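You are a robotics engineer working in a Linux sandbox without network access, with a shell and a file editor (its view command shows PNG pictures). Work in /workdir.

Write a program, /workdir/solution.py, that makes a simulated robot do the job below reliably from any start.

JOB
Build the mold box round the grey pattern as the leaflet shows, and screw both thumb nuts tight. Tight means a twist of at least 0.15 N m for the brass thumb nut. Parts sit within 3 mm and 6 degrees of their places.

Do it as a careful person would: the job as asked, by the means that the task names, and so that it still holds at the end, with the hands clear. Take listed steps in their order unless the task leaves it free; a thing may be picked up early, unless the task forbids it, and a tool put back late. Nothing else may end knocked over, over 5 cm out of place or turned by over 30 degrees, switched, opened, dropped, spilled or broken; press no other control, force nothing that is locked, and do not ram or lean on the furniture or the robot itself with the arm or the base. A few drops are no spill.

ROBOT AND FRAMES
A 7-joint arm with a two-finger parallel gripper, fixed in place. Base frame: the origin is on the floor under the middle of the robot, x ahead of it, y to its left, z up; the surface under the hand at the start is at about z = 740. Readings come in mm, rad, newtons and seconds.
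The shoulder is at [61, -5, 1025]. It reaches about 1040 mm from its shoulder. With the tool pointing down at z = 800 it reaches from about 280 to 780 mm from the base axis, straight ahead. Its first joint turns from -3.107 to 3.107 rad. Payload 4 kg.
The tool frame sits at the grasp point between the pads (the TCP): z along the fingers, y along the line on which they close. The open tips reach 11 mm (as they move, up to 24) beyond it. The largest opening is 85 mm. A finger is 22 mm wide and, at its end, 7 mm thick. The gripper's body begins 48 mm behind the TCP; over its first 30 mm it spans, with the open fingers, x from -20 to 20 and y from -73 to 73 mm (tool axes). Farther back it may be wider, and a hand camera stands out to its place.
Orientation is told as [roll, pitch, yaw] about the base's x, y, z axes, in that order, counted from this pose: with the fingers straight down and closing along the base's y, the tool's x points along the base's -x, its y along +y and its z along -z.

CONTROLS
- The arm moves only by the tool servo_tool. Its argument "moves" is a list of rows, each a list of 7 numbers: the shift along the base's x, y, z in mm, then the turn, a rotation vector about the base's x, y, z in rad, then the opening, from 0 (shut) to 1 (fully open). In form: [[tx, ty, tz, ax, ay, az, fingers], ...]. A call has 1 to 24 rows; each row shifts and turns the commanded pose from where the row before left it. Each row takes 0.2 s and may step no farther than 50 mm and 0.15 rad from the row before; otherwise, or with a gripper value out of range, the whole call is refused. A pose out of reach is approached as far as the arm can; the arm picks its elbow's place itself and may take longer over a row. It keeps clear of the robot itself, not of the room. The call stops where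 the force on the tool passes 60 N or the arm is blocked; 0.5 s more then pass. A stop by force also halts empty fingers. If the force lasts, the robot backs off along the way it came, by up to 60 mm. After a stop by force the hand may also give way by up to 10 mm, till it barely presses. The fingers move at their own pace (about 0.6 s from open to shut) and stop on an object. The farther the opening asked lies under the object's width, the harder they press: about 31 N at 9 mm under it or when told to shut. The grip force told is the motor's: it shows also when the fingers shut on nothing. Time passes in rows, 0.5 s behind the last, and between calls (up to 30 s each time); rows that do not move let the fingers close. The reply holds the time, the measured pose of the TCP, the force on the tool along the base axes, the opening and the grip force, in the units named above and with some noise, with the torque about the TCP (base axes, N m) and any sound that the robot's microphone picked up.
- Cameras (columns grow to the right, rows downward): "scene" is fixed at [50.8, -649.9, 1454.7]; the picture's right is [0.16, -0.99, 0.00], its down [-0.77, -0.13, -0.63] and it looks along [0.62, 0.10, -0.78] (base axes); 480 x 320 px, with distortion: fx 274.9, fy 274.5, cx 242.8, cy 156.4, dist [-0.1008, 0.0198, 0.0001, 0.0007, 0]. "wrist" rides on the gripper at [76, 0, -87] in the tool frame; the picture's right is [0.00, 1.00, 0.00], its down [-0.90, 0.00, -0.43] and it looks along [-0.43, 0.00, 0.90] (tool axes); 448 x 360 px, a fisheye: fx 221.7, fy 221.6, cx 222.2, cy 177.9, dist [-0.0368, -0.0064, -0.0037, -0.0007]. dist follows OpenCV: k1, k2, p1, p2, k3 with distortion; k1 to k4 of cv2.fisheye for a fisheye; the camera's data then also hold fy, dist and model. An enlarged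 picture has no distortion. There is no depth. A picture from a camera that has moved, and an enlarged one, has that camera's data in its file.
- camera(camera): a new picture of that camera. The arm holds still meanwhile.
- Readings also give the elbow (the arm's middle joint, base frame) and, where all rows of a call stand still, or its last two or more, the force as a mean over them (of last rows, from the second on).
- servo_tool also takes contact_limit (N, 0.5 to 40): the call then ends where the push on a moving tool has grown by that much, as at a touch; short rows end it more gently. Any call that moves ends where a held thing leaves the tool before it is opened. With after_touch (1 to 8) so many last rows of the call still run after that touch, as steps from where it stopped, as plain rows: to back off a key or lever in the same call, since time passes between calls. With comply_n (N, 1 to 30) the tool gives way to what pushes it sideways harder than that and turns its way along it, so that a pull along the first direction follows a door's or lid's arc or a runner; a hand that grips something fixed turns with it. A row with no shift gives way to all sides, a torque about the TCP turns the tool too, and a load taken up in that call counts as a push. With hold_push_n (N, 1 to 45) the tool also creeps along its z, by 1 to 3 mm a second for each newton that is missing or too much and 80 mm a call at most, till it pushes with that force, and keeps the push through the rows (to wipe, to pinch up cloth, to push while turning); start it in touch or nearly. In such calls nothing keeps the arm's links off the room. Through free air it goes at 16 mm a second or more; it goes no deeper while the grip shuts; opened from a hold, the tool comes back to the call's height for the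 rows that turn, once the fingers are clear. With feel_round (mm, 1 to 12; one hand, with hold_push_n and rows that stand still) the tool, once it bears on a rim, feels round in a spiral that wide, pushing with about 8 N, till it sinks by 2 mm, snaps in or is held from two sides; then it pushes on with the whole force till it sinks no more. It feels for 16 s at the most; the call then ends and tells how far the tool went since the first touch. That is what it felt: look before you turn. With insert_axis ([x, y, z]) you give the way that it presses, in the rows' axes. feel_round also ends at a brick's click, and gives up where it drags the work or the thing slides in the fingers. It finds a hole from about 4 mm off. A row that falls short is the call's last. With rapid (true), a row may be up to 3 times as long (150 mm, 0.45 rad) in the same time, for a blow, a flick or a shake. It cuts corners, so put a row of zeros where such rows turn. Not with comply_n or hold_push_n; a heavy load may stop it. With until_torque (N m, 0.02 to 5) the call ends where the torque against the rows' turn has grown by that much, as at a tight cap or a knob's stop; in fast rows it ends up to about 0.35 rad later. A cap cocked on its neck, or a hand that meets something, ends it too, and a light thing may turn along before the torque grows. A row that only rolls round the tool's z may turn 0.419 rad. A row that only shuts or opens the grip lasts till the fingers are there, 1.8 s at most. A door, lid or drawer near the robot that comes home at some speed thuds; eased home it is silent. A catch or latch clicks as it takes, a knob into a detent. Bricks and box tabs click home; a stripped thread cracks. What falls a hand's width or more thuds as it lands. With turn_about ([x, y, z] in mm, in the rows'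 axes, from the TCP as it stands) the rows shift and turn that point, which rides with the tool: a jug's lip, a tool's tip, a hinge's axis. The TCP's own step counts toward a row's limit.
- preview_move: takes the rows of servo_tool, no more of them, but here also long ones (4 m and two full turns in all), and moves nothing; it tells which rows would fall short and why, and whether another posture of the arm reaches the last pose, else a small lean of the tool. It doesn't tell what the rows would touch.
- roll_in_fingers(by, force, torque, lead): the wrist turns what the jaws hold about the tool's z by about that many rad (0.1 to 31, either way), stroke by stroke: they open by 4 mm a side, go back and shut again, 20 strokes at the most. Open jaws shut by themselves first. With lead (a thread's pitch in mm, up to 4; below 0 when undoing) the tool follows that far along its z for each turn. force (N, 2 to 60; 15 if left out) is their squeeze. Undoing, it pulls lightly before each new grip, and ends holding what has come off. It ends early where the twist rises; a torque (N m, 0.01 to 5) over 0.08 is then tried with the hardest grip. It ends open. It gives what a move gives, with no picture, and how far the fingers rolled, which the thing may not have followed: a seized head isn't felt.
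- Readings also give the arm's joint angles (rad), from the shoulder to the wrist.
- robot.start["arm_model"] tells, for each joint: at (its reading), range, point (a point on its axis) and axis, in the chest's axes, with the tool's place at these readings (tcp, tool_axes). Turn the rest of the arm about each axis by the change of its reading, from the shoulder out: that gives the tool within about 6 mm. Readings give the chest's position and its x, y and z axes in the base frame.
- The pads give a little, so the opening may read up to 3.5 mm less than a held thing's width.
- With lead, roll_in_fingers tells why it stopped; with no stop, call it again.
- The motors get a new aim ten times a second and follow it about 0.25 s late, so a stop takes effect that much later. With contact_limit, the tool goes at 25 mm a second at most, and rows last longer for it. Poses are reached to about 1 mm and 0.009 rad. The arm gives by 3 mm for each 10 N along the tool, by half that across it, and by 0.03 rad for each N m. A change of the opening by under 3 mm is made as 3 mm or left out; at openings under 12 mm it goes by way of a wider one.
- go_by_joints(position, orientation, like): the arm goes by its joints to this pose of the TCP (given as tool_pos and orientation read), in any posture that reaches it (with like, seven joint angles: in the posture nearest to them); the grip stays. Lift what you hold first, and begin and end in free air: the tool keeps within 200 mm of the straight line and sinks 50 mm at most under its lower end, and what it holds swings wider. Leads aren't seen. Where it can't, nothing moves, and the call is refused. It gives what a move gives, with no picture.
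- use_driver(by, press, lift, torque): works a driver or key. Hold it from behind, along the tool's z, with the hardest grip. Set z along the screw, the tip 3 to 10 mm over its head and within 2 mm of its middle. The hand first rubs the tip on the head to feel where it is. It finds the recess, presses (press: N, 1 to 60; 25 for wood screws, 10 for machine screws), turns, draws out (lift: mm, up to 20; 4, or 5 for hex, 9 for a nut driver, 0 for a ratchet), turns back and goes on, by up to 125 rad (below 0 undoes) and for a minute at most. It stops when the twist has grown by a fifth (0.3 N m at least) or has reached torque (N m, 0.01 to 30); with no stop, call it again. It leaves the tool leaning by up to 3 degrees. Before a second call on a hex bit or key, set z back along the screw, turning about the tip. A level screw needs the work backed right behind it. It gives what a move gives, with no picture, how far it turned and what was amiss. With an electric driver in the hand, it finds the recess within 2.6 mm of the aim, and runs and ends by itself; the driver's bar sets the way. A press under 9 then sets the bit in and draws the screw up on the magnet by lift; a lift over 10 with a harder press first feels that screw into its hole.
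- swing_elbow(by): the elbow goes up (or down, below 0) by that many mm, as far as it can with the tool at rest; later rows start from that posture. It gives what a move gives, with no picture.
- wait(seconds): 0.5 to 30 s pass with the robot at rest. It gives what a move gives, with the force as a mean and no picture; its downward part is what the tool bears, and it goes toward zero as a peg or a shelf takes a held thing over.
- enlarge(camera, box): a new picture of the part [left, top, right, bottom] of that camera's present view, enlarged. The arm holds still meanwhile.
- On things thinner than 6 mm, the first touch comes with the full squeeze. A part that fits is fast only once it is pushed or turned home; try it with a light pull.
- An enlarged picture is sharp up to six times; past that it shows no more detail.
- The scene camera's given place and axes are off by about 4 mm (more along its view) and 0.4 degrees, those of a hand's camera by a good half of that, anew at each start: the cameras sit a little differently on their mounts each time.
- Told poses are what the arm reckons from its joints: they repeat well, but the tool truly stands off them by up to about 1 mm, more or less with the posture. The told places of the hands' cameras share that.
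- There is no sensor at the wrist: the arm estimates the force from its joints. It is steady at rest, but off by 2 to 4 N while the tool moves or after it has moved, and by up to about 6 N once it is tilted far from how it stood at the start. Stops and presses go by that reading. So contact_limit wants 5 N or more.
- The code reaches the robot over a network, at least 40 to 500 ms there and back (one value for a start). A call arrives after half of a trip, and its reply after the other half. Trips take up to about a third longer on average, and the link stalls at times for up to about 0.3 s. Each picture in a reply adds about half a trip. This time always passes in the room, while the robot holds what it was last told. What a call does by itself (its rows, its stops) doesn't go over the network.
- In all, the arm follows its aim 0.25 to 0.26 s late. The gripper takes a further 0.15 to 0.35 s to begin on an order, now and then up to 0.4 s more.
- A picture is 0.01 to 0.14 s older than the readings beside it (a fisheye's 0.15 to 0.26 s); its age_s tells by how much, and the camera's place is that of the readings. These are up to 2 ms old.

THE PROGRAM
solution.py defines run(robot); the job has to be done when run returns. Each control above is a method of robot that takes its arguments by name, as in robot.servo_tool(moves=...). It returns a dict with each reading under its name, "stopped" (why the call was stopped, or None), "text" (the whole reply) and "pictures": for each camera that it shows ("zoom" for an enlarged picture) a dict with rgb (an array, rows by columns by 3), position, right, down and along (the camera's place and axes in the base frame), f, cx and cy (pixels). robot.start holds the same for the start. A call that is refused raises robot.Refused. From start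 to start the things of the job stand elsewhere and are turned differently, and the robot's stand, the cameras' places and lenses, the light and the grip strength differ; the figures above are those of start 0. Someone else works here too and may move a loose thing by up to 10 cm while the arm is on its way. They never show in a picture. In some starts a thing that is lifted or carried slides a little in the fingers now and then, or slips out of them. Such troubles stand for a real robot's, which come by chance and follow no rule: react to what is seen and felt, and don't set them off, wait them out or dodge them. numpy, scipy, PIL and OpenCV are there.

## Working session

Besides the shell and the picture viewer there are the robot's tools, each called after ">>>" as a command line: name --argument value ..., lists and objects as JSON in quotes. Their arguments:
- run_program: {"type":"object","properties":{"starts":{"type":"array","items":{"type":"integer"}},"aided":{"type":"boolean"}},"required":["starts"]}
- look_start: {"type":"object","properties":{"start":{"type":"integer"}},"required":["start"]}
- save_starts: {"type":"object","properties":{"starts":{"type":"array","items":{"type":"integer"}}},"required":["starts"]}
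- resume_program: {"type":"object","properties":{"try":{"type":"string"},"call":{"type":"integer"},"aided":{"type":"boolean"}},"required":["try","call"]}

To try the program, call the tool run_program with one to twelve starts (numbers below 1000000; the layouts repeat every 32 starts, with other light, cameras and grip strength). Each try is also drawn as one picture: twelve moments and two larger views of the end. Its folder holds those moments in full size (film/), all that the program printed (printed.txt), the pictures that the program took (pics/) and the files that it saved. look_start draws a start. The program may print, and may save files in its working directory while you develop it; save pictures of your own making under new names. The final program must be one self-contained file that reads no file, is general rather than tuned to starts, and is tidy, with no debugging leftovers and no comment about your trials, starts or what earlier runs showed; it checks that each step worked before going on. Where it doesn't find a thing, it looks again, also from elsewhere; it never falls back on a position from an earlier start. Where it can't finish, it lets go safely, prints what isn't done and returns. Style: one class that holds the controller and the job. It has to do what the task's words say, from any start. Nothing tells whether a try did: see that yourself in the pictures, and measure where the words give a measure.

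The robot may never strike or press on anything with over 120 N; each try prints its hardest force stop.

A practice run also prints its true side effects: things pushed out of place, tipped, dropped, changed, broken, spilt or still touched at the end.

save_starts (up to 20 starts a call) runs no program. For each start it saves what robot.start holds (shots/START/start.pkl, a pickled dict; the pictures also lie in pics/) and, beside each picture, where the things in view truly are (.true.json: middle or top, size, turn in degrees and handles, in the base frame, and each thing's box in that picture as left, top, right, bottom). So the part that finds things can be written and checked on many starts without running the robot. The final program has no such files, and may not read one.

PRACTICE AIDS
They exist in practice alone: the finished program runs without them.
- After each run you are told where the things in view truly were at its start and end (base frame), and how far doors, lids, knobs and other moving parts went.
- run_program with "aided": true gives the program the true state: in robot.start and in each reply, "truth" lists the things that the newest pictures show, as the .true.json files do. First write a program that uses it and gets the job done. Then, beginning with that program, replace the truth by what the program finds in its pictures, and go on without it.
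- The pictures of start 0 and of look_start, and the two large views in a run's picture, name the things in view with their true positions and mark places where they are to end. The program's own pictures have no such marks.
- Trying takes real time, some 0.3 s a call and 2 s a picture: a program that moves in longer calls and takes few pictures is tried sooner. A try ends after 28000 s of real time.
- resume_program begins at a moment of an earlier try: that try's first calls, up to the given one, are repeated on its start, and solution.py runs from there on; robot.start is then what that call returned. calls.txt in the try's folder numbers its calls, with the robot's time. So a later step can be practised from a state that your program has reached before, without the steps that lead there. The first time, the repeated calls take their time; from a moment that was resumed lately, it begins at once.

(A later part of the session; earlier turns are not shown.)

>>> run_program --starts '[9,4,5,1]'

```text
start 9: the program crashed; ended at 2259 s after 1096 calls; force stops 0; side effects: none; picture: runs/012_start9/film.png
truly, at the start (base frame, mm): grooved mold base middle [465.0, -437.0, 789.0], turned -135.0 degrees; grey hexagon pattern middle [610.0, -216.0, 757.0], turned 33.0 degrees; blue mold wall middle [600.0, -303.0, 771.0], turned -135.0 degrees; orange mold wall middle [373.0, -564.0, 771.0], turned -45.0 degrees; blue mold wall middle [646.0, -349.0, 771.0], turned -135.0 degrees; orange mold wall middle [330.0, -608.0, 771.0], turned -45.0 degrees; black clamp bar middle [550.0, -522.0, 754.0], turned -135.0 degrees; white pouring cone middle [265.0, -434.0, 758.0], turned 146.0 degrees; brass thumb nut middle [293.0, -327.0, 747.0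], turned -131.0 degrees; brass thumb nut middle [221.0, -502.0, 756.0], turned -140.0 degrees; small red hexagon middle [738.0, -59.0, 748.0], turned -135.0 degrees; black packet middle [797.0, -127.0, 749.0], turned -132.0 degrees; brown kit box left front ear middle [836.0, 49.0, 741.0], turned to -0.0 degrees (shut 90.0, open 0.0)
truly, at the end (base frame, mm): grooved mold base middle [463.0, -432.0, 789.0], turned -133.0 degrees; grey hexagon pattern middle [463.0, -433.0, 769.0], turned 47.0 degrees; blue mold wall middle [491.0, -459.0, 783.0], turned 47.0 degrees; orange mold wall middle [491.0, -403.0, 783.0], turned -43.0 degrees; blue mold wall middle [435.0, -407.0, 783.0], turned 47.0 degrees; orange mold wall middle [435.0, -463.0, 783.0], turned -43.0 degrees; black clamp bar middle [463.0, -433.0, 810.0], turned -133.0 degrees; white pouring cone middle [265.0, -434.0, 758.0], turned 146.0 degrees; brass thumb nut middle [512.0, -380.0, 828.0], turned -161.0 degrees; brass thumb nut middle [484.0, -427.0, 822.0], turned -97.0 degrees; brown project board middle [487.0, -458.0, 750.0], turned -135.0 degrees; white tub middle [830.0, -214.0, 751.0], turned -135.0 degrees; leaflet middle [672.0, -666.0, 873.0], turned -135.0 degrees; black packet middle [797.0, -127.0, 749.0], turned -132.0 degrees; small red hexagon middle [738.0, -59.0, 748.0], turned -135.0 degrees; gold tub middle [873.0, -171.0, 751.0], turned -135.0 degrees
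truly, parts that move: brown kit box left front ear turns from 90 (shut) to 0 (open) degrees: -0 at the start, -0 to -0 on the way, -0 at the end; brown kit box inner wall turns from 90 (shut) to 0 (open) degrees: -0 at the start, -0 to -0 on the way, -0 at the end; brown kit box wall top turns from 90 (shut) to 0 (open) degrees: -0 at the start, -0 to -0 on the way, -0 at the end; brown kit box front wall turns from 90 (shut) to 0 (open) degrees: -0 at the start, -0 to -0 on the way, -0 at the end
the nut does not sit in its place; trying again
the nut does not go in; trying again
the nut slipped out of the fingers; trying again
the arm did not get to where it should; trying again
the nut is nowhere to be seen; trying again
the nut is nowhere to be seen; trying again
the nut is nowhere to be seen; trying again
the nut is nowhere to be seen; trying again
the nut is nowhere to be seen; trying again
Traceback (most recent call last):
  File "solution.py", line 5, in run
    tracer.make(MoldBoxBuilder)(robot).run()
    ~~~~~~~~~~~~~~~~~~~~~~~~~~~~~~~~~~~~~~^^
  File "/workdir/mold.py", line 1289, in run
    self.keep_trying(lambda: self.build_in(name), lambda: not self.missing(name), 9)
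    ~~~~~~~~~~~~~~~~^^^^^^^^^^^^^^^^^^^^^^^^^^^^^^^^^^^^^^^^^^^^^^^^^^^^^^^^^^^^^^^^
  File "/workdir/mold.py", line 1283, in keep_trying
    raise RuntimeError("too much went wrong")
RuntimeError: too much went wrong

start 4: the program crashed; ended at 438 s after 261 calls; force stops 0; side effects: mold nut0 is still touched; picture: runs/012_start4/film.png
truly, at the start (base frame, mm): grooved mold base middle [70.0, -638.0, 789.0], turned -180.0 degrees; grey hexagon pattern middle [277.0, -513.0, 757.0], turned 103.0 degrees; blue mold wall middle [260.0, -638.0, 771.0], turned -180.0 degrees; orange mold wall middle [-85.0, -663.0, 771.0], turned -90.0 degrees; blue mold wall middle [260.0, -703.0, 771.0], turned -180.0 degrees; orange mold wall middle [-147.0, -663.0, 771.0], turned -90.0 degrees; black clamp bar middle [99.0, -776.0, 754.0], turned -160.0 degrees; white pouring cone middle [-22.0, -427.0, 758.0], turned -120.0 degrees; brass thumb nut middle [89.0, -431.0, 747.0], turned 41.0 degrees; brass thumb nut middle [-142.0, -548.0, 756.0], turned -122.0 degrees; brown project board middle [70.0, -668.0, 750.0], turned -180.0 degrees
truly, at the end (base frame, mm): grooved mold base middle [70.0, -638.0, 789.0], turned -180.0 degrees; grey hexagon pattern middle [70.0, -639.0, 769.0], turned 180.0 degrees; blue mold wall middle [70.0, -600.0, 783.0], turned -180.0 degrees; orange mold wall middle [111.0, -638.0, 783.0], turned -90.0 degrees; blue mold wall middle [71.0, -676.0, 783.0], turned -180.0 degrees; orange mold wall middle [29.0, -638.0, 783.0], turned -90.0 degrees; black clamp bar middle [71.0, -638.0, 810.0], turned 0.0 degrees; white pouring cone middle [-22.0, -427.0, 758.0], turned -120.0 degrees; brass thumb nut middle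 [48.0, -423.0, 749.0], turned 117.0 degrees; brass thumb nut middle [-2.0, -638.0, 828.0], turned -92.0 degrees; brown project board middle [70.0, -668.0, 750.0], turned -180.0 degrees
truly, parts that move: brown kit box inner wall turns from 90 (shut) to 0 (open) degrees: -0 at the start, -0 to -0 on the way, -0 at the end; brown kit box left front ear turns from 90 (shut) to 0 (open) degrees: -0 at the start, -0 to -0 on the way, -0 at the end; brown kit box wall top turns from 90 (shut) to 0 (open) degrees: -0 at the start, -0 to -0 on the way, -0 at the end
ut slipped out of the fingers; trying again
there is no room to set the nut down; trying again
Traceback (most recent call last):
  File "/workdir/mold.py", line 1278, in keep_trying
    step()
    ~~~~^^
  File "/workdir/mold.py", line 1289, in <lambda>
    self.keep_trying(lambda: self.build_in(name), lambda: not self.missing(name), 9)
                             ~~~~~~~~~~~~~^^^^^^
  File "/workdir/tracer.py", line 34, in build_in
    def build_in(s,n): s.snap(n); s.p('=== build',n,time.strftime('%H:%M:%S')); super().build_in(n)
                                                                                ~~~~~~~~~~~~~~~~^^^
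  File "/workdir/mold.py", line 1225, in build_in
    self.set_down()
    ~~~~~~~~~~~~~^^
  File "/workdir/tracer.py", line 55, in set_down
    def set_down(s): s.p('set_down'); super().set_down(); s.p('set down at',s.ps(s.at))
                                      ~~~~~~~~~~~~~~~~^^
  File "/workdir/mold.py", line 1109, in set_down
    raise RuntimeError(f"there is no room to set the {name} down")
RuntimeError: there is no room to set the nut down

During handling of the above exception, another exception occurred:

Traceback (most recent call last):
  File "solution.py", line 5, in run
    tracer.make(MoldBoxBuilder)(robot).run()
    ~~~~~~~~~~~~~~~~~~~~~~~~~~~~~~~~~~~~~~^^
  File "/workdir/mold.py", line 1289, in run
    self.keep_trying(lambda: self.build_in(name), lambda: not self.missing(name), 9)
    ~~~~~~~~~~~~~~~~^^^^^^^^^^^^^^^^^^^^^^^^^^^^^^^^^^^^^^^^^^^^^^^^^^^^^^^^^^^^^^^^
  File "/workdir/mold.py", line 1281, in keep_trying
    self.recover()
    ~~~~~~~~~~~~^^
  File "/workdir/tracer.py", line 56, in recover
    def recover(s): s.p('!!! recover',sys.exc_info()[1]); super().recover()
                                                          ~~~~~~~~~~~~~~~^^
  File "/workdir/mold.py", line 1267, in recover
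    self.set_down()
    ~~~~~~~~~~~~~^^
  File "/workdir/tracer.py", line 55, in set_down
    def set_down(s): s.p('set_down'); super().set_down(); s.p('set down at',s.ps(s.at))
                                      ~~~~~~~~~~~~~~~~^^
  File "/workdir/mold.py", line 1109, in set_down
    raise RuntimeError(f"there is no room to set the {name} down")
RuntimeError: there is no room to set the nut down

start 5: the program crashed; ended at 498 s after 274 calls; force stops 0; side effects: none; picture: runs/012_start5/film.png
truly, at the start (base frame, mm): grooved mold base middle [395.0, -508.0, 789.0], turned -135.0 degrees; grey hexagon pattern middle [170.0, -471.0, 748.0], turned -140.0 degrees; blue mold wall middle [529.0, -373.0, 771.0], turned -135.0 degrees; orange mold wall middle [303.0, -635.0, 771.0], turned -45.0 degrees; blue mold wall middle [575.0, -419.0, 771.0], turned -135.0 degrees; orange mold wall middle [259.0, -679.0, 771.0], turned -45.0 degrees; black clamp bar middle [436.0, -641.0, 754.0], turned 36.0 degrees; white pouring cone middle [281.0, -359.0, 758.0], turned 160.0 degrees; brass thumb nut middle [477.0, -289.0, 756.0], turned 168.0 degrees; brass thumb nut middle [416.0, -221.0, 747.0], turned 25.0 degrees; brown project board middle [416.0, -529.0, 750.0], turned -135.0 degrees
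truly, at the end (base frame, mm): grooved mold base middle [395.0, -508.0, 789.0], turned -135.0 degrees; grey hexagon pattern middle [395.0, -508.0, 769.0], turned -135.0 degrees; blue mold wall middle [325.0, -443.0, 751.0], turned -127.0 degrees; orange mold wall middle [303.0, -635.0, 771.0], turned -45.0 degrees; blue mold wall middle [367.0, -481.0, 783.0], turned -135.0 degrees; orange mold wall middle [259.0, -679.0, 771.0], turned -45.0 degrees; black clamp bar middle [436.0, -641.0, 754.0], turned 36.0 degrees; white pouring cone middle [281.0, -359.0, 758.0], turned 160.0 degrees; brass thumb nut middle [477.0, -289.0, 756.0], turned 168.0 degrees; brass thumb nut middle [416.0, -221.0, 747.0], turned 25.0 degrees; brown project board middle [416.0, -529.0, 750.0], turned -135.0 degrees; leaflet middle [617.0, -718.0, 873.0], turned -135.0 degrees
truly, parts that move: brown kit box inner wall turns from 90 (shut) to 0 (open) degrees: -0 at the start, -0 to -0 on the way, -0 at the end; brown kit box left front ear turns from 90 (shut) to 0 (open) degrees: -0 at the start, -0 to -0 on the way, -0 at the end
the pattern is no longer where it was; trying again
the blue wall does not sit in its place; trying again
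the blue wall is no longer where it was; trying again
the blue wall is no longer where it was; trying again
the blue wall is no longer where it was; trying again
the blue wall is no longer where it was; trying again
there is no room to grip the blue wall; trying again
the blue wall is no longer where it was; trying again
the blue wall is no longer where it was; trying again
Traceback (most recent call last):
  File "solution.py", line 5, in run
    tracer.make(MoldBoxBuilder)(robot).run()
    ~~~~~~~~~~~~~~~~~~~~~~~~~~~~~~~~~~~~~~^^
  File "/workdir/mold.py", line 1289, in run
    self.keep_trying(lambda: self.build_in(name), lambda: not self.missing(name), 9)
    ~~~~~~~~~~~~~~~~^^^^^^^^^^^^^^^^^^^^^^^^^^^^^^^^^^^^^^^^^^^^^^^^^^^^^^^^^^^^^^^^
  File "/workdir/mold.py", line 1283, in keep_trying
    raise RuntimeError("too much went wrong")
RuntimeError: too much went wrong

start 1: the program crashed; ended at 1149 s after 416 calls; force stops 3, the hardest at 84 N; side effects: none; picture: runs/012_start1/film.png
truly, at the start (base frame, mm): grooved mold base middle [438.0, -452.0, 789.0], turned 66.0 degrees; grey hexagon pattern middle [571.0, -269.0, 757.0], turned 55.0 degrees; blue mold wall middle [600.0, -303.0, 771.0], turned -135.0 degrees; orange mold wall middle [373.0, -564.0, 771.0], turned -45.0 degrees; blue mold wall middle [646.0, -349.0, 771.0], turned -135.0 degrees; orange mold wall middle [330.0, -608.0, 771.0], turned -45.0 degrees; black clamp bar middle [340.0, -682.0, 754.0], turned 146.0 degrees; white pouring cone middle [256.0, -400.0, 758.0], turned -121.0 degrees; brass thumb nut middle [310.0, -252.0, 747.0], turned 103.0 degrees; brass thumb nut middle [625.0, -231.0, 756.0], turned 35.0 degrees; small red hexagon middle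 [738.0, -59.0, 748.0], turned -135.0 degrees; black packet middle [797.0, -127.0, 749.0], turned -132.0 degrees; brown project board middle [486.0, -458.0, 750.0], turned -135.0 degrees; white tub middle [830.0, -214.0, 751.0], turned -135.0 degrees; gold tub middle [873.0, -171.0, 751.0], turned -135.0 degrees
truly, at the end (base frame, mm): grooved mold base middle [431.0, -450.0, 789.0], turned 67.0 degrees; grey hexagon pattern middle [430.0, -450.0, 769.0], turned 67.0 degrees; blue mold wall middle [600.0, -303.0, 771.0], turned -135.0 degrees; orange mold wall middle [373.0, -564.0, 771.0], turned -45.0 degrees; blue mold wall middle [646.0, -349.0, 771.0], turned -135.0 degrees; orange mold wall middle [330.0, -608.0, 771.0], turned -45.0 degrees; black clamp bar middle [340.0, -682.0, 754.0], turned 146.0 degrees; white pouring cone middle [256.0, -400.0, 758.0], turned -121.0 degrees; brass thumb nut middle [310.0, -252.0, 747.0], turned 103.0 degrees; brass thumb nut middle [625.0, -231.0, 756.0], turned 35.0 degrees; leaflet middle [694.0, -655.0, 873.0], turned -135.0 degrees; brown project board middle [487.0, -458.0, 750.0], turned -135.0 degrees; white tub middle [830.0, -214.0, 751.0], turned -135.0 degrees
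truly, parts that move: brown kit box inner wall turns from 90 (shut) to 0 (open) degrees: -0 at the start, -0 to -0 on the way, -0 at the end; brown kit box wall top turns from 90 (shut) to 0 (open) degrees: -0 at the start, -0 to -0 on the way, -0 at the end
the pattern slipped out of the fingers; trying again
the pattern does not sit in its place; trying again
the pattern is nowhere to be seen; trying again
the arm did not get to where it should; trying again
the arm did not get to where it should; trying again
the pattern is nowhere to be seen; trying again
the arm did not get to where it should; trying again
the pattern is nowhere to be seen; trying again
the arm did not get to where it should; trying again
Traceback (most recent call last):
  File "solution.py", line 5, in run
    tracer.make(MoldBoxBuilder)(robot).run()
    ~~~~~~~~~~~~~~~~~~~~~~~~~~~~~~~~~~~~~~^^
  File "/workdir/mold.py", line 1289, in run
    self.keep_trying(lambda: self.build_in(name), lambda: not self.missing(name), 9)
    ~~~~~~~~~~~~~~~~^^^^^^^^^^^^^^^^^^^^^^^^^^^^^^^^^^^^^^^^^^^^^^^^^^^^^^^^^^^^^^^^
  File "/workdir/mold.py", line 1283, in keep_trying
    raise RuntimeError("too much went wrong")
RuntimeError: too much went wrong
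```

```bash
cd /workdir && cut -c1-260 runs/012_start9/log.txt | head -150
```

```text
   2     5 find_base [ 613. -364.  765.] [ 462.1 -434.8  765. ] t0.0 y44.9
  10    21   <servo_tool {'contact_limit': 6.0}> stopped in row 16: the force on the tool changed by as much as was asked; the commanded po [466.3, -438.4, 785.1] [-0.4, -1.3, 2.4]
  11    26 calibrated [ 465.3 -437.2  765. ] t0.1 y44.9 table 740.02 [ 1.81 -0.38  6.45 -0.46 -0.2  -0.43] [ 0.   -0.02]
  23    43 survey {'pattern': [[610.0, -217.0], [699.0, -555.0], [541.0, -702.0]], 'blue wall': [[645.0, -350.0], [599.0, -303.0]], 'orange wall': [[329.0, -609.0], [373.0, -565.0]], 'bar': [[550.0, -523.0]], 'nut': [[223.0, -503.0], [293.0, -327.0], [300.0, -
  23    43 === build pattern 22:14:58
  27    81 best_fit pattern [11, 12] [ 610.  -215.6  757.8] t0.8 y33.1 0.81
  27    81 plan [ 609.8 -215.8  777.2] t0.8 y-26.9 roll 3.05 stretch -143 (61.5, np.False_) grip [ 0.   0.  19.4] t0.0 y-60.0 0.1s
  33    92 picked w 48.4 [-0.7  0.  19. ] t0.0 y-59.9
  36    96 grip 15 [-1.6  0.  19. ] t0.9 y-59.8 ax [ -2. -16.] 0.79
  36    96 base 14 [ 465.09 -437.45] 44.89 0.82
  39    99 grip 17 [-1.5  0.  19. ] t1.0 y-59.7 ax [ -3. -17.] 0.83
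  39    99 base 16 [ 465.13 -436.92] 44.88 0.80
  47   110 align 4 [0.63 0.01 0.01] 7.2 mrad roll 3.71 stretch -129
  48   110   <servo_tool {'contact_limit': 8}> stopped in row 6: the force on the tool changed by as much as was asked; the commanded pos [466.3, -437.7, 791.3] [-0.4, -1.4, 1.4]
  49   112   <servo_tool {'hold_push_n': 10, 'feel_round': 3, 'insert_axis': [0, 0, -1]}> ['force: [-1.0, -1.6, 0.5]', 'mean force: [-1.28, -1.01, 7.24]', 'ft_torque: [0.3, 0.46, 0.05]', 'the tool went since the first touch: [-2.7, 0.3, -2.7]', 'stopped in row
  50   120   <servo_tool {'contact_limit': 8}> stopped in row 3: the force on the tool changed by as much as was asked; the commanded pos [463.8, -436.9, 788.7] [1.0, -2.4, -0.5]
  50   121 lower True [-2.77  0.71  0.71]
  56   131 base 18 [ 462.55 -436.58] 44.89 0.63
  56   131 base 19 [ 462.52 -436.52] 44.88 0.74
  56   131 inspect pattern 0 19 [ 0.3 -0.7  1.7] t1.0 y0.1 0.77
  56   131 === build blue wall 22:16:00
  60   136 best_fit blue wall [20, 21] [ 645.3 -348.7  770.6] t0.6 y44.8 0.70
  60   136 plan [ 645.2 -348.4  798.9] t0.6 y44.8 roll 4.46 stretch -52 (18, np.False_) grip [ 0.  -0.  28.3] t0.0 y-0.0 0.1s
  66   150 picked w 4.9 [-1.3  0.  27.7] t0.3 y0.2
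  70   158 grip 24 [-1.8 -0.1 27.9] t0.6 y0.1 ax [10.  3.] 0.86
  70   158 base 23 [ 462.74 -436.76] 44.87 0.90
  73   161 grip 26 [-2.1 -0.1 28.4] t1.0 y0.2 ax [15.  6.] 0.82
  73   161 base 25 [ 462.99 -436.83] 44.81 0.86
  81   172 align 4 [0.06 0.2  0.18] 1.9 mrad roll 1.61 stretch -168
  82   172   <servo_tool {'contact_limit': 8}> stopped in row 7: the force on the tool changed by as much as was asked; the commanded pos [435.5, -411.1, 810.6] [-0.8, -1.2, 1.6]
  82   175 lower True [ 0.46 -0.   -0.82]
  88   183 base 27 [ 462.85 -436.62] 44.86 0.81
  88   183 base 28 [ 462.66 -436.93] 44.87 0.81
  88   183 inspect blue wall 0 28 [-0.2  0.5 -1.1] t0.3 y-0.1 0.71
  88   183 === build blue wall 22:16:48
  92   188 best_fit blue wall [29, 30] [ 599.6 -302.6  770.8] t0.7 y44.9 0.68
  92   188 plan [ 599.4 -302.3  799. ] t0.7 y44.9 roll 4.43 stretch -115 (18, np.False_) grip [ 0.  -0.  28.3] t0.0 y-0.0 0.0s
  98   202 picked w 4.9 [-0.1 -0.  28.9] t0.2 y-0.1
 102   210 grip 33 [-1.2 -0.  28.8] t0.4 y0.1 ax [7. 2.] 0.86
 102   210 base 32 [ 462.5  -436.65] 44.84 0.82
 105   214 grip 35 [-1.6 -0.1 29.1] t0.9 y0.2 ax [15.  5.] 0.82
 105   214 base 34 [ 462.87 -436.54] 44.90 0.81
 113   225 align 4 [-0.1   0.44  0.02] 3.6 mrad roll 1.60 stretch -94
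 114   228 lower True [ 0.5   0.14 -0.88]
 120   236 base 36 [ 462.63 -436.59] 44.85 0.76
 120   236 base 37 [ 462.72 -436.53] 44.87 0.79
 120   236 inspect blue wall 1 37 [-0.4  0.2 -1. ] t0.4 y-0.0 0.69
 120   236 === build orange wall 22:17:36
 124   245 best_fit orange wall [38, 39] [ 329.1 -608.1  770.8] t0.1 y134.9 0.59
 124   245 plan [ 329.1 -608.2  803.1] t0.1 y-45.1 roll 3.51 stretch -64 (18, np.False_) grip [ 0.  -0.  32.3] t0.0 y180.0 0.0s
 130   257 picked w 4.9 [ 0.  -0.  31.6] t0.3 y-179.9
 133   260 grip 42 [-0.1  0.  31.7] t0.4 y-179.9 ax [6. 1.] 0.70
 133   260 base 41 [ 462.7  -436.52] 44.88 0.79
 136   263 grip 44 [-0.   0.1 31.6] t0.4 y-179.9 ax [ 7. -2.] 0.78
 136   263 base 43 [ 462.81 -436.62] 44.91 0.82
 144   274 align 4 [-0.35 -0.06 -0.06] 4.0 mrad roll 3.25 stretch -123
 146   281 lower True [ 0.05 -0.16 -0.16]
 152   292 base 45 [ 462.92 -436.68] 44.85 0.75
 152   292 base 46 [ 462.8  -436.64] 44.89 0.81
 152   292 inspect orange wall 1 46 [-0.2  0.1 -0.4] t0.2 y0.2 0.55
 152   292 === build orange wall 22:18:20
 156   301 best_fit orange wall [47, 48] [ 373.  -564.4  771. ] t0.1 y134.9 0.48
 156   301 examine failed orange wall 48 [ 373. -565.  771.]
 163   314 best_fit orange wall [50, 51] [ 373.2 -564.3  770.6] t0.2 y134.9 0.46
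 163   314 examine failed orange wall 51 [ 373. -565.  771.]
 168   323 best_fit orange wall [52, 53] [ 429.5 -471.9  770.1] t0.2 y135.0 0.05
 168   323 examine failed orange wall 53 [ 439. -462.  771.]
 180   340 survey {'pattern': [[699.0, -555.0], [541.0, -702.0]], 'blue wall': [], 'orange wall': [[440.0, -473.0], [373.0, -565.0], [638.0, -347.0]], 'bar': [[550.0, -523.0]], 'nut': [[293.0, -327.0], [223.0, -503.0], [673.0, -318.0]], 'cone': [[265.0, -434.0
 185   374 best_fit orange wall [60, 61] [ 427.6 -475.9  771.2] t0.2 y135.0 0.06
 185   374 examine failed orange wall 61 [ 440. -473.  771.]
 191   385 best_fit orange wall [63, 64] [ 429.8 -471.3  770. ] t0.4 y135.0 0.06
 191   385 examine failed orange wall 64 [ 433. -467.  771.]
 197   396 best_fit orange wall [65, 66] [ 373.1 -564.5  770.9] t0.2 y134.9 0.49
 197   396 examine failed orange wall 66 [ 373. -565.  771.]
 201   404 best_fit orange wall [67, 68] [ 373.2 -564.4  770.9] t0.1 y134.9 0.53
 201   404 plan [ 373.2 -564.4  803.1] t0.1 y-45.1 roll 3.42 stretch -84 (18, np.False_) grip [ 0.   0.  32.3] t0.0 y180.0 0.0s
 207   416 picked w 4.9 [-0.4  0.  32.3] t0.3 y-179.8
 210   419 grip 71 [-1.2  0.  32.4] t0.4 y-179.8 ax [ 7. -3.] 0.65
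 210   419 base 70 [ 462.56 -436.58] 44.82 0.81
 213   423 grip 73 [-1.   0.1 32.3] t0.4 y-179.9 ax [ 5. -4.] 0.73
 213   423 base 72 [ 462.75 -436.74] 44.83 0.83
 221   434 align 4 [-0.69  0.04  0.33] 1.3 mrad roll 3.11 stretch -124
 223   440   <servo_tool {'contact_limit': 8}> stopped in row 2: the force on the tool changed by as much as was asked; the commanded pos [492.3, -408.4, 815.4] [0.2, -0.1, 1.1]
 223   441 lower True [-0.09  0.04  0.03]
 229   452 base 74 [ 462.57 -436.6 ] 44.85 0.83
 229   452 base 75 [ 462.52 -436.59] 44.85 0.75
 229   452 inspect orange wall 0 75 [-0.3  0.1 -0.3] t0.0 y-0.1 0.66
 229   452 === build bar 22:20:34
 233   459 best_fit bar [76, 77] [ 550.  -521.9  754.2] t1.3 y44.9 0.81
 233   459 plan [ 549.6 -521.6  774.8] t1.3 y-135.1 roll 1.60 stretch -25 (37, np.False_) grip [ 0.   0.  20.6] t0.0 y180.0 0.1s
 239   471 picked w 23.9 [-0.3  0.  20.2] t0.4 y179.9
 242   474 grip 80 [-0.2 -0.1 20. ] t0.5 y-180.0 ax [ 3. -9.] 0.84
 242   474 base 79 [ 462.87 -436.89] 44.85 0.82
 245   478 grip 82 [-0.2 -0.1 19.8] t0.8 y-180.0 ax [ -1. -15.] 0.77
 245   478 base 81 [ 462.75 -436.67] 44.85 0.93
 253   489 align 4 [-0.54 -0.03  0.17] 1.9 mrad roll 1.61 stretch -130
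 254   489   <servo_tool {'contact_limit': 8}> stopped in row 17: the force on the tool changed by as much as was asked; the commanded po [462.6, -437.1, 830.2] [0.1, -0.4, 2.3]
 254   493 lower True [ 0.26 -0.53 -0.03]
 260   502 base 83 [ 462.81 -436.67] 44.88 0.60
 260   502 base 84 [ 462.89 -436.89] 44.88 0.53
 260   502 inspect bar 0 84 [-0.1 -0.4  0.1] t1.8 y0.0 0.76
 260   502 === build nut 22:21:17
 264   509 best_fit nut [85, 86] [ 293.3 -326.8  747.6] t0.4 y-0.3 0.88
 264   509 plan [ 293.1 -326.8  767.9] t0.4 y-75.3 roll 2.78 stretch -332 (41, np.False_) grip [ 0.   0.  20.3] t0.0 y-75.0 0.1s
 270   522 picked w 28.1 [ 0.8  0.  20. ] t0.2 y-74.9
 273   525 grip 89 [ 0.7  0.  19.8] t0.3 y-74.9 ax [ 4. -0.] 0.80
 273   525 base 88 [ 462.62 -436.61] 44.75 0.76
 276   529 grip 91 [ 0.7  0.  19.7] t0.4 y-74.9 ax [ 7. -0.] 0.81
 276   529 base 90 [ 462.58 -436.75] 44.74 0.75
 284   540 align 4 [0.08 0.25 0.19] 1.6 mrad roll 3.06 stretch -126
 285   540   <servo_tool {'contact_limit': 8}> stopped in row 8: the force on the tool changed by as much as was asked; the commanded pos [513.4, -385.3, 848.8] [-0.6, -0.3, 0.7]
 285   543 lower True [0.28 0.15 0.09]
 291   552 base 92 [ 462.58 -436.75] 44.74 0.39
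 291   552 base 93 [ 462.58 -436.75] 44.74 0.45
 293   554 find_base [ 463. -437.  765.] [ 462.6 -437.2  765. ] t0.0 y44.8
 293   554 inspect nut 0 94 None 0.34
 293   554 !!! recover the nut does not sit in its place
 295   560 === build nut 22:22:02
 299   566 best_fit nut [95, 96] [ 567.2 -343.6  765.6] t72.3 y59.4 0.14
 299   566 examine failed nut 96 [ 514. -386.  829.]
 305   578 best_fit nut [98, 99] [ 631.  -273.9  762.7] t82.8 y51.1 0.17
 305   578 examine failed nut 99 [ 632. -277.  763.]
 309   585 best_fit nut [100, 101] [ 566.1 -336.6  762.7] t83.9 y39.2 0.14
 309   585 examine failed nut 101 [ 589. -316.  764.]
 313   593 best_fit nut [102, 103] [ 220.3 -502.2  757.3] t0.1 y0.9 0.85
 313   593 plan [ 220.3 -502.2  777.7] t0.1 y-89.1 roll 2.85 stretch -205 (41, np.False_) grip [ 0.   0.  20.3] t0.0 y-90.0 0.0s
 319   604 picked w 27.5 [-0.9  0.  19.6] t0.1 y-90.0
 322   608 grip 106 [-0.9  0.  19.8] t0.1 y-90.0 ax [ 0. -2.] 0.80
 322   608 base 105 [ 462.6  -436.72] 44.73 0.70
 325   612 grip 108 [-1.1 -0.1 19.7] t0.4 y-90.0 ax [-1.  7.] 0.83
 325   612 base 107 [ 462.59 -436.58] 44.70 0.77
 333   624 align 4 [ 1.37 -0.52  1.91] 6.0 mrad roll 3.05 stretch -121
 334   624   <servo_tool {'contact_limit': 8}> stopped in row 4: the force on the tool changed by as much as was asked; the commanded pos [515.5, -386.8, 858.3] [-0.3, 1.3, 3.1]
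 335   625   <servo_tool {'hold_push_n': 10, 'feel_round': 3, 'insert_axis': [0, 0, -1]}> ['force: [-3.0, 0.9, 8.6]', 'mean force: [-0.95, -1.07, 7.27]', 'ft_torque: [0.03, 0.37, -0.25]', 'the tool went since the first touch: [1.5, -0.1, 0.2]'] [517.3, -387.0,
 336   643   <servo_tool {'contact_limit': 8}> stopped in row 5: the force on the tool changed by as much as was asked; the commanded pos [517.3, -386.8, 858.7] [-1.6, -1.5, 0.7]
 337   644   <servo_tool {'hold_push_n': 10, 'feel_round': 3, 'insert_axis': [0, 0, -1]}> ['force: [0.1, 0.0, 7.2]', 'mean force: [-0.7, -1.09, 7.25]', 'ft_torque: [0.34, -0.14, -0.18]', 'the tool went since the first touch: [-1.1, -1.9, -0.3]'] [517.0, -388.9
 338   662   <servo_tool {'contact_limit': 8}> stopped in row 4: the force on the tool changed by as much as was asked; the commanded pos [516.7, -388.8, 858.8] [1.7, -1.5, 0.3]
 338   663 lower False [ 2.07 -2.12 10.11]
 342   666 grip 110 [-3.6 -0.  18.7] t3.2 y-90.0 ax [55.  3.] 0.61
 342   666 base 109 [ 462.64 -436.61] 44.77 0.68
 345   670 grip 112 [-3.4  0.  18.5] t3.5 y-90.0 ax [61.  2.] 0.62
 345   670 base 111 [ 462.76 -436.67] 44.75 0.81
 353   681 align 4 [-0.05 -0.    0.92] 5.9 mrad roll 3.05 stretch -139
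 354   681   <servo_tool {'contact_limit': 8}> stopped in row 5: the force on the tool changed by as much as was asked; the commanded pos [516.1, -387.6, 858.7] [0.1, -0.8, 0.3]
 355   683   <servo_tool {'hold_push_n': 10, 'feel_round': 3, 'insert_axis': [0, 0, -1]}> ['force: [-3.3, 0.5, 8.3]', 'mean force: [-0.76, -1.36, 7.01]', 'ft_torque: [0.06, 0.36, 0.01]', 'the tool went since the first touch: [0.9, 0.5, 0.0]'] [517.4, -387.3, 8
 356   700   <servo_tool {'contact_limit': 8}> stopped in row 5: the force on the tool changed by as much as was asked; the commanded pos [517.6, -387.5, 859.1] [-2.2, -0.1, 0.6]
 357   702   <servo_tool {'hold_push_n': 10, 'feel_round': 3, 'insert_axis': [0, 0, -1]}> ['force: [-0.3, 1.5, 6.7]', 'mean force: [-1.16, -0.99, 7.01]', 'ft_torque: [-0.03, 0.03, -0.18]', 'the tool went since the first touch: [-2.2, -1.4, -0.7]'] [516.2, -388
 358   719   <servo_tool {'contact_limit': 8}> stopped in row 4: the force on the tool changed by as much as was asked; the commanded pos [515.7, -387.7, 858.7] [1.4, -0.1, 2.5]
 358   721 lower False [ 0.15 -0.1  11.02]
 362   724 grip 114 [-2.5  0.  17.3] t3.9 y-90.0 ax [68.  4.] 0.64
```

```bash
cd /workdir && cut -c1-220 runs/012_start4/log.txt | grep -v "contact_limit" | tail -75; ls runs/012_start4 | head; cat runs/012_start4/printed.txt | head
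```

```text
  94   173 grip 33 [ 0.7 -0.1 27.8] t1.0 y0.2 ax [16.  6.] 0.84
  94   173 base 32 [  70.12 -637.78] 179.88 0.81
  97   176 grip 35 [ 1.1 -0.5 27.4] t1.2 y-0.0 ax [10. 19.] 0.74
  97   176 base 34 [  69.72 -637.75] 179.88 0.81
 101   182 align 2 [0.03 0.13 0.28] 6.3 mrad roll 4.70 stretch -58
 102   184 lower True [ 0.23  0.13 -0.02]
 108   192 base 36 [  69.84 -637.94] 179.85 0.77
 108   192 base 37 [  69.87 -637.9 ] 179.83 0.77
 108   192 inspect blue wall 0 37 [0.  0.3 0.1] t0.9 y-0.3 0.68
 108   192 === build orange wall 22:16:56
 112   200 best_fit orange wall [38, 39] [ -85.2 -662.8  770.9] t0.3 y89.8 0.56
 112   200 plan [ -85.3 -662.9  803.2] t0.3 y-90.2 roll 3.36 stretch -50 (18, np.False_) grip [-0.  -0.  32.3] t0.0 y180.0 0.0s
 118   211 picked w 4.8 [-0.5  0.1 31.5] t0.3 y-180.0
 122   216 grip 42 [-0.3  0.1 38.1] t0.2 y-179.9 ax [ 3. -2.] 0.70
 122   216 base 41 [  69.58 -638.11] 179.79 0.82
 125   219 grip 44 [-0.2  0.1 37.9] t0.3 y-179.9 ax [ 5. -2.] 0.71
 125   219 base 43 [  69.58 -637.74] 179.80 0.82
 127   223 align 1 [0.02 0.04 0.42] 5.2 mrad roll 3.06 stretch -79
 129   230 lower True [-0.18  0.44  1.42]
 135   240 base 45 [  69.74 -637.97] 179.85 0.80
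 135   240 base 46 [  69.69 -638.01] 179.82 0.74
 135   240 inspect orange wall 1 46 [-0.  -0.2 -0.3] t0.0 y-0.1 0.77
 135   240 === build orange wall 22:17:38
 139   249 best_fit orange wall [47, 48] [-147.2 -662.9  770.6] t0.2 y89.8 0.75
 139   249 plan [-147.3 -662.8  802.9] t0.2 y-90.2 roll 3.44 stretch -35 (18, np.False_) grip [ 0.   0.  32.3] t0.0 y-180.0 0.0s
 145   260 picked w 4.8 [-0.1 -0.  33.3] t0.3 y179.8
 148   264 grip 51 [-0.3 -0.1 32.9] t0.6 y-180.0 ax [7. 8.] 0.79
 148   264 base 50 [  69.92 -638.1 ] 179.86 0.81
 151   267 grip 53 [-0.3  0.  32.9] t0.4 y-179.9 ax [7. 1.] 0.76
 151   267 base 52 [  69.98 -637.95] 179.90 0.82
 159   277 align 4 [-0.04  0.06 -0.37] 3.4 mrad roll 3.19 stretch -82
 161   284 lower True [ 0.16 -0.14  0.13]
 167   296 base 54 [  69.81 -638.12] 179.85 0.76
 167   296 base 55 [  69.89 -637.97] 179.84 0.83
 167   296 inspect orange wall 0 55 [ 0.2  0.  -0.4] t0.1 y0.1 0.56
 167   296 === build bar 22:18:23
 172   304 best_fit bar [56, 57] [  98.8 -775.9  754.2] t0.1 y19.9 0.69
 172   304 plan [ 132.3 -760.6  776.6] t7.5 y-160.2 roll 1.82 stretch -9 (37, np.False_) grip [36.   0.1 23.8] t7.4 y-179.9 0.2s
 178   315 picked w 24.3 [35.7  0.  24. ] t7.7 y-180.0
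 182   322 grip 60 [35.6  0.2 23.7] t7.4 y-179.8 ax [  24. -127.] 0.79
 182   322 base 59 [  70.04 -638.01] 179.80 0.97
 185   326 grip 62 [35.7  0.2 23.5] t7.5 y-179.8 ax [  23. -128.] 0.74
 185   326 base 61 [  70.03 -637.91] 179.81 0.93
 193   337 align 4 [ 0.1  -0.07  0.08] 2.9 mrad roll 4.76 stretch -40
 194   341 lower True [-0.1   0.13  0.18]
 200   349 base 63 [  70.01 -638.2 ] 179.82 0.62
 200   349 base 64 [  69.88 -638.31] 179.84 0.58
 200   349 inspect bar 0 64 [-0.6 -0.2 -0.5] t2.0 y0.2 0.77
 200   349 === build nut 22:19:04
 204   357 best_fit nut [65, 66] [-142.3 -548.   757. ] t0.2 y-0.3 0.87
 204   357 plan [-142.4 -548.   777.3] t0.2 y-120.3 roll 2.97 stretch -147 (41, np.False_) grip [ 0.   0.  20.3] t0.0 y-120.0 0.1s
 210   368 picked w 27.9 [-0.4  0.  19.5] t0.2 y-120.3
 213   372 grip 69 [-0.5  0.1 19.4] t1.0 y-120.3 ax [-2. 18.] 0.89
 213   372 base 68 [  69.78 -638.1 ] 179.90 0.79
 216   375 grip 71 [-0.4  0.1 19.3] t1.4 y-120.3 ax [-3. 24.] 0.88
 216   375 base 70 [  69.94 -638.24] 179.89 0.77
 224   386 align 4 [-0.36 -0.46  0.31] 4.2 mrad roll 3.22 stretch -78
 225   388 lower True [-0.66 -0.16  0.21]
 231   396 base 72 [  69.94 -638.24] 179.89 0.40
 231   396 base 73 [  69.82 -638.12] 179.92 0.74
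 231   396 inspect nut 0 73 [0.2 0.1 0.1] t0.2 y-0.0 0.85
 231   396 === build nut 22:19:43
 235   403 best_fit nut [74, 75] [  88.4 -431.5  748.3] t0.1 y0.2 0.88
 235   403 plan [  88.5 -431.6  768.7] t0.1 y-89.8 roll 3.08 stretch -299 (41, np.False_) grip [-0.   0.  20.3] t0.0 y-90.0 0.0s
 241   412 picked w 27.3 [-1.5 -0.  20. ] t0.3 y-90.2
 242   412   <servo_tool {}> stopped in row 4: the held thing left the tool; the commanded pose is now the measured one [90.0, -433.1, 878.6] [-1.9, -2.0, -1.0]
 242   414 !!! recover the nut slipped out of the fingers
 244   416 === build nut 22:19:56
 246   418 examine failed nut 77 [  90. -432.  760.]
 252   428 best_fit nut [79, 80] [  48.  -423.1  748.2] t0.7 y-0.4 0.80
 255   428 plan [  46.2 -416.8  766.5] t17.5 y-75.6 roll 3.51 stretch -404 (41, np.True_) grip [ 0.8 -0.  19.5] t18.1 y-75.7 0.4s
 261   438 picked w 27.3 [ 1.6  0.  20.8] t18.2 y-75.7
 261   438 set_down
 261   438 !!! recover there is no room to set the nut down
 261   438 set_down
calls.txt
film
film.png
log.txt
pics
printed.txt
solution.py
state_108_orange_wall.pkl
state_135_orange_wall.pkl
state_167_bar.pkl
the nut slipped out of the fingers; trying again
there is no room to set the nut down; trying again
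Traceback (most recent call last):
  File "/workdir/mold.py", line 1278, in keep_trying
    step()
    ~~~~^^
  File "/workdir/mold.py", line 1289, in <lambda>
    self.keep_trying(lambda: self.build_in(name), lambda: not self.missing(name), 9)
                             ~~~~~~~~~~~~~^^^^^^
  File "/workdir/tracer.py", line 34, in build_in
```

```bash
cd /workdir && cut -c1-220 runs/012_start5/log.txt | head -60; echo; cut -c1-260 runs/012_start1/log.txt | head -70
```

```text
   2     3 find_base [ 522. -427.  765.] [ 393.5 -506.2  765. ] t0.0 y44.9
  11    23   <servo_tool {'contact_limit': 6.0}> stopped in row 12: the force on the tool changed by as much as was asked; the commanded po [395.2, -507.9, 785.2] [-0.2, -0.5, 0.4]
  12    27 calibrated [ 395.1 -507.6  765.1] t0.0 y44.9 table 740.12 [-1.92  0.6  -2.44  0.59 -0.15  0.64] [ 0.01 -0.  ]
  24    42 survey {'pattern': [[170.0, -472.0], [156.0, -519.0], [-26.0, -319.0]], 'blue wall': [[528.0, -374.0], [573.0, -421.0]], 'orange wall': [[259.0, -680.0], [302.0, -635.0]], 'bar': [[436.0, -642.0], [460.0, -625
  24    42 === build pattern 22:14:56
  28    78 best_fit pattern [11, 12] [ 169.9 -471.4  749.1] t1.0 y39.7 0.71
  28    78 plan [ 169.7 -471.7  768.5] t1.0 y-80.3 roll 3.09 stretch -245 (61.5, np.False_) grip [ 0.  -0.  19.4] t0.0 y-120.0 0.1s
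  30    80 !!! recover the pattern is no longer where it was
  32    83 === build pattern 22:15:12
  34    85 examine failed pattern 14 [ 170. -471.  749.]
  40    94 best_fit pattern [16, 17] [ 151.1 -399.5  749.2] t1.0 y41.5 0.71
  40    94 plan [ 150.8 -399.7  768.6] t1.0 y-78.5 roll 3.13 stretch -321 (61.5, np.False_) grip [-0.  -0.  19.4] t0.0 y-120.0 0.0s
  46   104 picked w 48.8 [ 0.3  0.  18.9] t0.1 y-120.0
  49   108 grip 20 [-0.5  0.2 19.1] t1.4 y-119.7 ax [-14. -19.] 0.77
  49   108 base 19 [ 395.   -507.77] 44.90 0.83
  52   112 grip 22 [-0.4  0.2 19. ] t1.7 y-119.7 ax [-21. -20.] 0.78
  52   112 base 21 [ 395.04 -507.48] 44.84 0.81
  60   121 align 4 [0.53 0.1  0.67] 4.5 mrad roll 2.84 stretch -117
  61   121   <servo_tool {'contact_limit': 8}> stopped in row 7: the force on the tool changed by as much as was asked; the commanded pos [395.2, -508.2, 789.6] [0.8, 0.7, 1.6]
  61   123 lower True [0.13 0.1  1.47]
  67   131 base 23 [ 395.04 -507.75] 44.98 0.76
  67   131 base 24 [ 395.06 -507.27] 44.91 0.78
  67   131 inspect pattern 0 24 [-0.2 -0.5  1.4] t1.1 y-0.5 0.80
  67   131 === build blue wall 22:15:50
  71   138 best_fit blue wall [25, 26] [ 529.  -373.   770.7] t0.4 y44.9 0.68
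  71   138 plan [ 529.  -372.8  799. ] t0.4 y-135.1 roll 1.45 stretch -132 (18, np.False_) grip [-0.   0.  28.3] t0.0 y180.0 0.1s
  77   148 picked w 4.8 [ 0.6 -0.1 27.2] t0.2 y179.9
  80   151 grip 29 [-1.   0.2 33.8] t1.3 y-179.8 ax [22.  1.] 0.87
  80   151 base 28 [ 395.07 -507.85] 44.89 0.89
  83   155 grip 31 [-1.2  0.3 34. ] t1.7 y-179.7 ax [30. -2.] 0.84
  83   155 base 30 [ 395.22 -507.58] 44.86 0.88
  91   164 align 4 [-0.14 -0.31 -0.09] 1.9 mrad roll 1.77 stretch -156
  92   164   <servo_tool {'contact_limit': 8}> stopped in row 7: the force on the tool changed by as much as was asked; the commanded pos [368.5, -480.9, 816.8] [0.6, 0.7, 1.1]
  92   167 lower True [ 0.06  0.09 -0.29]
  98   175 base 32 [ 395.03 -507.72] 44.88 0.83
  98   175 base 33 [ 395.   -507.76] 44.90 0.78
  98   175 inspect blue wall 0 33 [-2.   0.2  1.7] t2.0 y-0.1 0.70
  98   175 !!! recover the blue wall does not sit in its place
 100   178 === build blue wall 22:16:30
 104   182 best_fit blue wall [34, 35] [ 362.6 -478.8  771.3] t1.4 y44.3 0.51
 104   182 plan [ 362.4 -478.1  799.6] t1.4 y-135.7 roll 1.78 stretch -170 (12, np.False_) grip [-0.   0.  28.3] t0.0 y-180.0 0.0s
 106   185 !!! recover the blue wall is no longer where it was
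 108   188 === build blue wall 22:16:36
 112   193 best_fit blue wall [37, 38] [ 363.1 -478.7  771.5] t1.7 y44.1 0.48
 112   193 examine failed blue wall 38 [ 363. -479.  771.]
 118   202 best_fit blue wall [40, 41] [ 362.1 -479.3  771.7] t1.7 y44.5 0.50
 118   202 plan [ 362.  -478.4  800. ] t1.7 y-135.5 roll 1.78 stretch -171 (12, np.False_) grip [ 0.   0.  28.3] t0.0 y180.0 0.0s
 120   205 !!! recover the blue wall is no longer where it was
 122   208 === build blue wall 22:16:50
 126   214 best_fit blue wall [43, 44] [ 363.4 -478.9  771.8] t1.8 y44.1 0.50
 126   214 examine failed blue wall 44 [ 362. -479.  772.]
 132   222 best_fit blue wall [46, 47] [ 367.3 -474.7  772.1] t1.2 y43.8 0.50
 132   222 examine failed blue wall 47 [ 367. -483.  771.]
 136   227 best_fit blue wall [48, 49] [ 575.  -418.9  771. ] t0.4 y45.0 0.69
 136   227 plan [ 574.9 -418.8  799.3] t0.4 y-135.0 roll 1.47 stretch -68 (18, np.False_) grip [ 0.   0.  28.3] t0.0 y180.0 0.0s
 142   238 picked w 4.8 [ 0.4  0.  28.2] t0.2 y-180.0
 145   241 grip 52 [-0.3 -0.  28.3] t0.7 y-179.8 ax [ 8. 10.] 0.81
 145   241 base 51 [ 394.97 -507.8 ] 44.88 0.87
 150   249 grip 54 [-1.1  0.2 28.1] t1.1 y-179.7 ax [20.  3.] 0.85
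 150   249 base 53 [ 395.11 -507.51] 44.83 0.86

   2     3 find_base [ 599. -371.  765.] [ 437.7 -456.1  765. ] t0.0 y65.9
  11    28   <servo_tool {'contact_limit': 6.0}> stopped in row 13: the force on the tool changed by as much as was asked; the commanded po [438.3, -453.8, 785.0] [-2.7, 0.4, 4.0]
  12    33 calibrated [ 437.8 -452.3  764.9] t0.1 y66.0 table 739.92 [1.21 2.24 1.56 1.77 0.18 0.43] [-0.02 -0.07]
  24    53 survey {'pattern': [[571.0, -270.0], [271.0, -403.0], [4.0, -313.0]], 'blue wall': [[600.0, -303.0], [646.0, -349.0]], 'orange wall': [[329.0, -609.0], [373.0, -565.0]], 'bar': [[340.0, -683.0], [322.0, -671.0], [358.0, -696.0]], 'nut': [[310.0, -25
  24    53 === build pattern 22:15:02
  29    94 best_fit pattern [11, 12] [ 570.6 -269.8  758.4] t0.3 y55.1 0.80
  29    94 plan [ 570.5 -269.8  777.8] t0.3 y-64.9 roll 2.50 stretch -154 (61.5, np.False_) grip [ 0.   0.  19.4] t0.0 y-120.0 0.1s
  35   108 picked w 48.4 [-0.   0.  19.2] t0.1 y-119.9
  36   108   <servo_tool {}> stopped in row 5: the held thing left the tool; the commanded pose is now the measured one [564.8, -276.0, 899.1] [-0.2, 1.2, 2.1]
  36   110 !!! recover the pattern slipped out of the fingers
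  38   113 === build pattern 22:15:29
  42   120 best_fit pattern [14, 15] [ 543.8 -287.6  758.3] t0.9 y42.3 0.81
  42   120 plan [ 543.6 -287.8  777.7] t0.9 y-17.7 roll 3.38 stretch -170 (61.5, np.False_) grip [ 0.  -0.  19.4] t0.0 y-120.0 0.0s
  48   137 picked w 48.4 [-0.1  0.  19.4] t0.1 y-120.0
  51   140 grip 18 [-1.   0.1 19.7] t0.8 y-120.1 ax [ -1. -14.] 0.78
  51   140 base 17 [ 437.77 -452.39] 65.95 0.81
  54   145 grip 20 [-0.8  0.1 19.5] t1.0 y-120.1 ax [ -9. -15.] 0.77
  54   145 base 19 [ 437.6 -452.1] 65.92 0.80
  62   159 align 4 [-0.21 -0.04  0.04] 4.1 mrad roll 3.08 stretch -138
  63   159   <servo_tool {'contact_limit': 8}> stopped in row 5: the force on the tool changed by as much as was asked; the commanded pos [438.0, -452.9, 792.7] [-0.6, 0.4, -0.3]
  64   161   <servo_tool {'hold_push_n': 10, 'feel_round': 3, 'insert_axis': [0, 0, -1]}> ['force: [-2.3, 3.3, 11.1]', 'mean force: [-2.27, 1.63, 8.59]', 'ft_torque: [-0.05, -0.35, -0.14]', 'the tool went since the first touch: [-7.9, 2.6, -0.1]'] [430.1, -450
  65   177   <servo_tool {'contact_limit': 8}> stopped in row 4: the force on the tool changed by as much as was asked; the commanded pos [430.0, -450.3, 789.7] [1.5, 1.9, 2.0]
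  65   178 lower True [-8.01  2.66  1.24]
  71   189 base 21 [ 437.6 -452.1] 65.92 0.30
  71   189 base 22 [ 437.6 -452.1] 65.92 0.29
  73   192 find_base [ 438. -452.  765.] [ 431.2 -449.7  764.9] t0.0 y67.5
  73   192 inspect pattern 0 23 None 0.37
  73   192 !!! recover the pattern does not sit in its place
  75   199 === build pattern 22:16:43
  77   202 examine failed pattern 24 [ 431. -450.  769.]
  81   209 examine failed pattern 26 [ 295. -390.  765.]
  83   212 examine failed pattern 27 [ 271. -403.  754.]
  87   220 best_fit pattern [28, 29] [  21.1 -295.7  746.8] t8.0 y44.6 0.24
  87   220 examine failed pattern 29 [   4. -313.  747.]
  89   226 examine failed pattern 30 [ 555. -695.  756.]
 101   248 survey {'pattern': [[702.0, -556.0], [561.0, -688.0], [230.0, -448.0]], 'blue wall': [[600.0, -302.0], [646.0, -349.0]], 'orange wall': [[373.0, -565.0], [331.0, -610.0]], 'bar': [[340.0, -683.0], [315.0, -667.0], [357.0, -694.0]], 'nut': [[625.0, -
 105   286 best_fit pattern [37, 38] [ 711.5 -531.6  757.1] t18.1 y47.2 0.14
 105   286 examine failed pattern 38 [ 702. -556.  754.]
 109   294 examine failed pattern 40 [ 657. -559.  755.]
 113   302 best_fit pattern [41, 42] [ 787.2 -427.7  754.6] t21.3 y45.6 0.20
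 113   302 examine failed pattern 42 [ 779. -434.  754.]
 117   312 best_fit pattern [43, 44] [ 551.5 -690.1  754.3] t11.2 y36.0 0.24
 117   312 examine failed pattern 44 [ 561. -688.  755.]
 119   316 examine failed pattern 45 [ 230. -448.  756.]
 131   337 survey {'pattern': [[804.0, -118.0], [530.0, -682.0], [270.0, -407.0]], 'blue wall': [[681.0, -307.0], [600.0, -303.0]], 'orange wall': [[330.0, -609.0], [373.0, -565.0]], 'bar': [[340.0, -683.0], [403.0, -724.0], [376.0, -707.0]], 'nut': [[310.0, -
 135   377 best_fit pattern [52, 53] [ 807.9 -114.5  753.7] t7.1 y47.5 0.25
 135   377 examine failed pattern 53 [ 804. -118.  747.]
 142   392 best_fit pattern [55, 56] [ 808.5 -113.6  753.9] t20.4 y50.4 0.34
 142   392 examine failed pattern 56 [ 809. -114.  756.]
 144   395 examine failed pattern 57 [ 826. -223.  756.]
 146   400 examine failed pattern 58 [ 530. -682.  754.]
 148   404 examine failed pattern 59 [ 270. -407.  755.]
 160   428 survey {'pattern': [[707.0, -554.0], [270.0, -403.0], [10.0, -311.0]], 'blue wall': [[599.0, -304.0], [646.0, -350.0]], 'orange wall': [[373.0, -564.0], [329.0, -609.0]], 'bar': [[340.0, -683.0], [319.0, -669.0], [403.0, -725.0]], 'nut': [[310.0, -2
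 164   464 best_fit pattern [66, 67] [ 715.6 -546.6  757.2] t19.6 y35.7 0.14
 164   464 examine failed pattern 67 [ 707. -554.  754.]
 168   471 examine failed pattern 69 [ 657. -558.  755.]
 171   476 examine failed pattern 70 [ 827. -538.  753.]
 176   488 best_fit pattern [71, 72] [ 249.  -400.7  756.6] t21.3 y1.6 0.15
 176   488 examine failed pattern 72 [ 270. -403.  755.]
 180   497 best_fit pattern [73, 74] [  -5.2 -301.6  743.6] t14.1 y55.2 0.06
 180   497 examine failed pattern 74 [  10. -311.  755.]
 180   497 !!! recover the pattern is nowhere to be seen
 182   501 === build pattern 22:20:54
 188   517 !!! recover the arm did not get to where it should
 190   522 === build pattern 22:21:08
 195   531 best_fit pattern [76, 77] [ 561.8 -689.6  749.6] t13.9 y44.4 0.29
 195   531 examine failed pattern 77 [ 540. -690.  756.]
 200   542 !!! recover the arm did not get to where it should
 202   545 === build pattern 22:21:21
 205   550 examine failed pattern 79 [ 517. -730.  756.]
```

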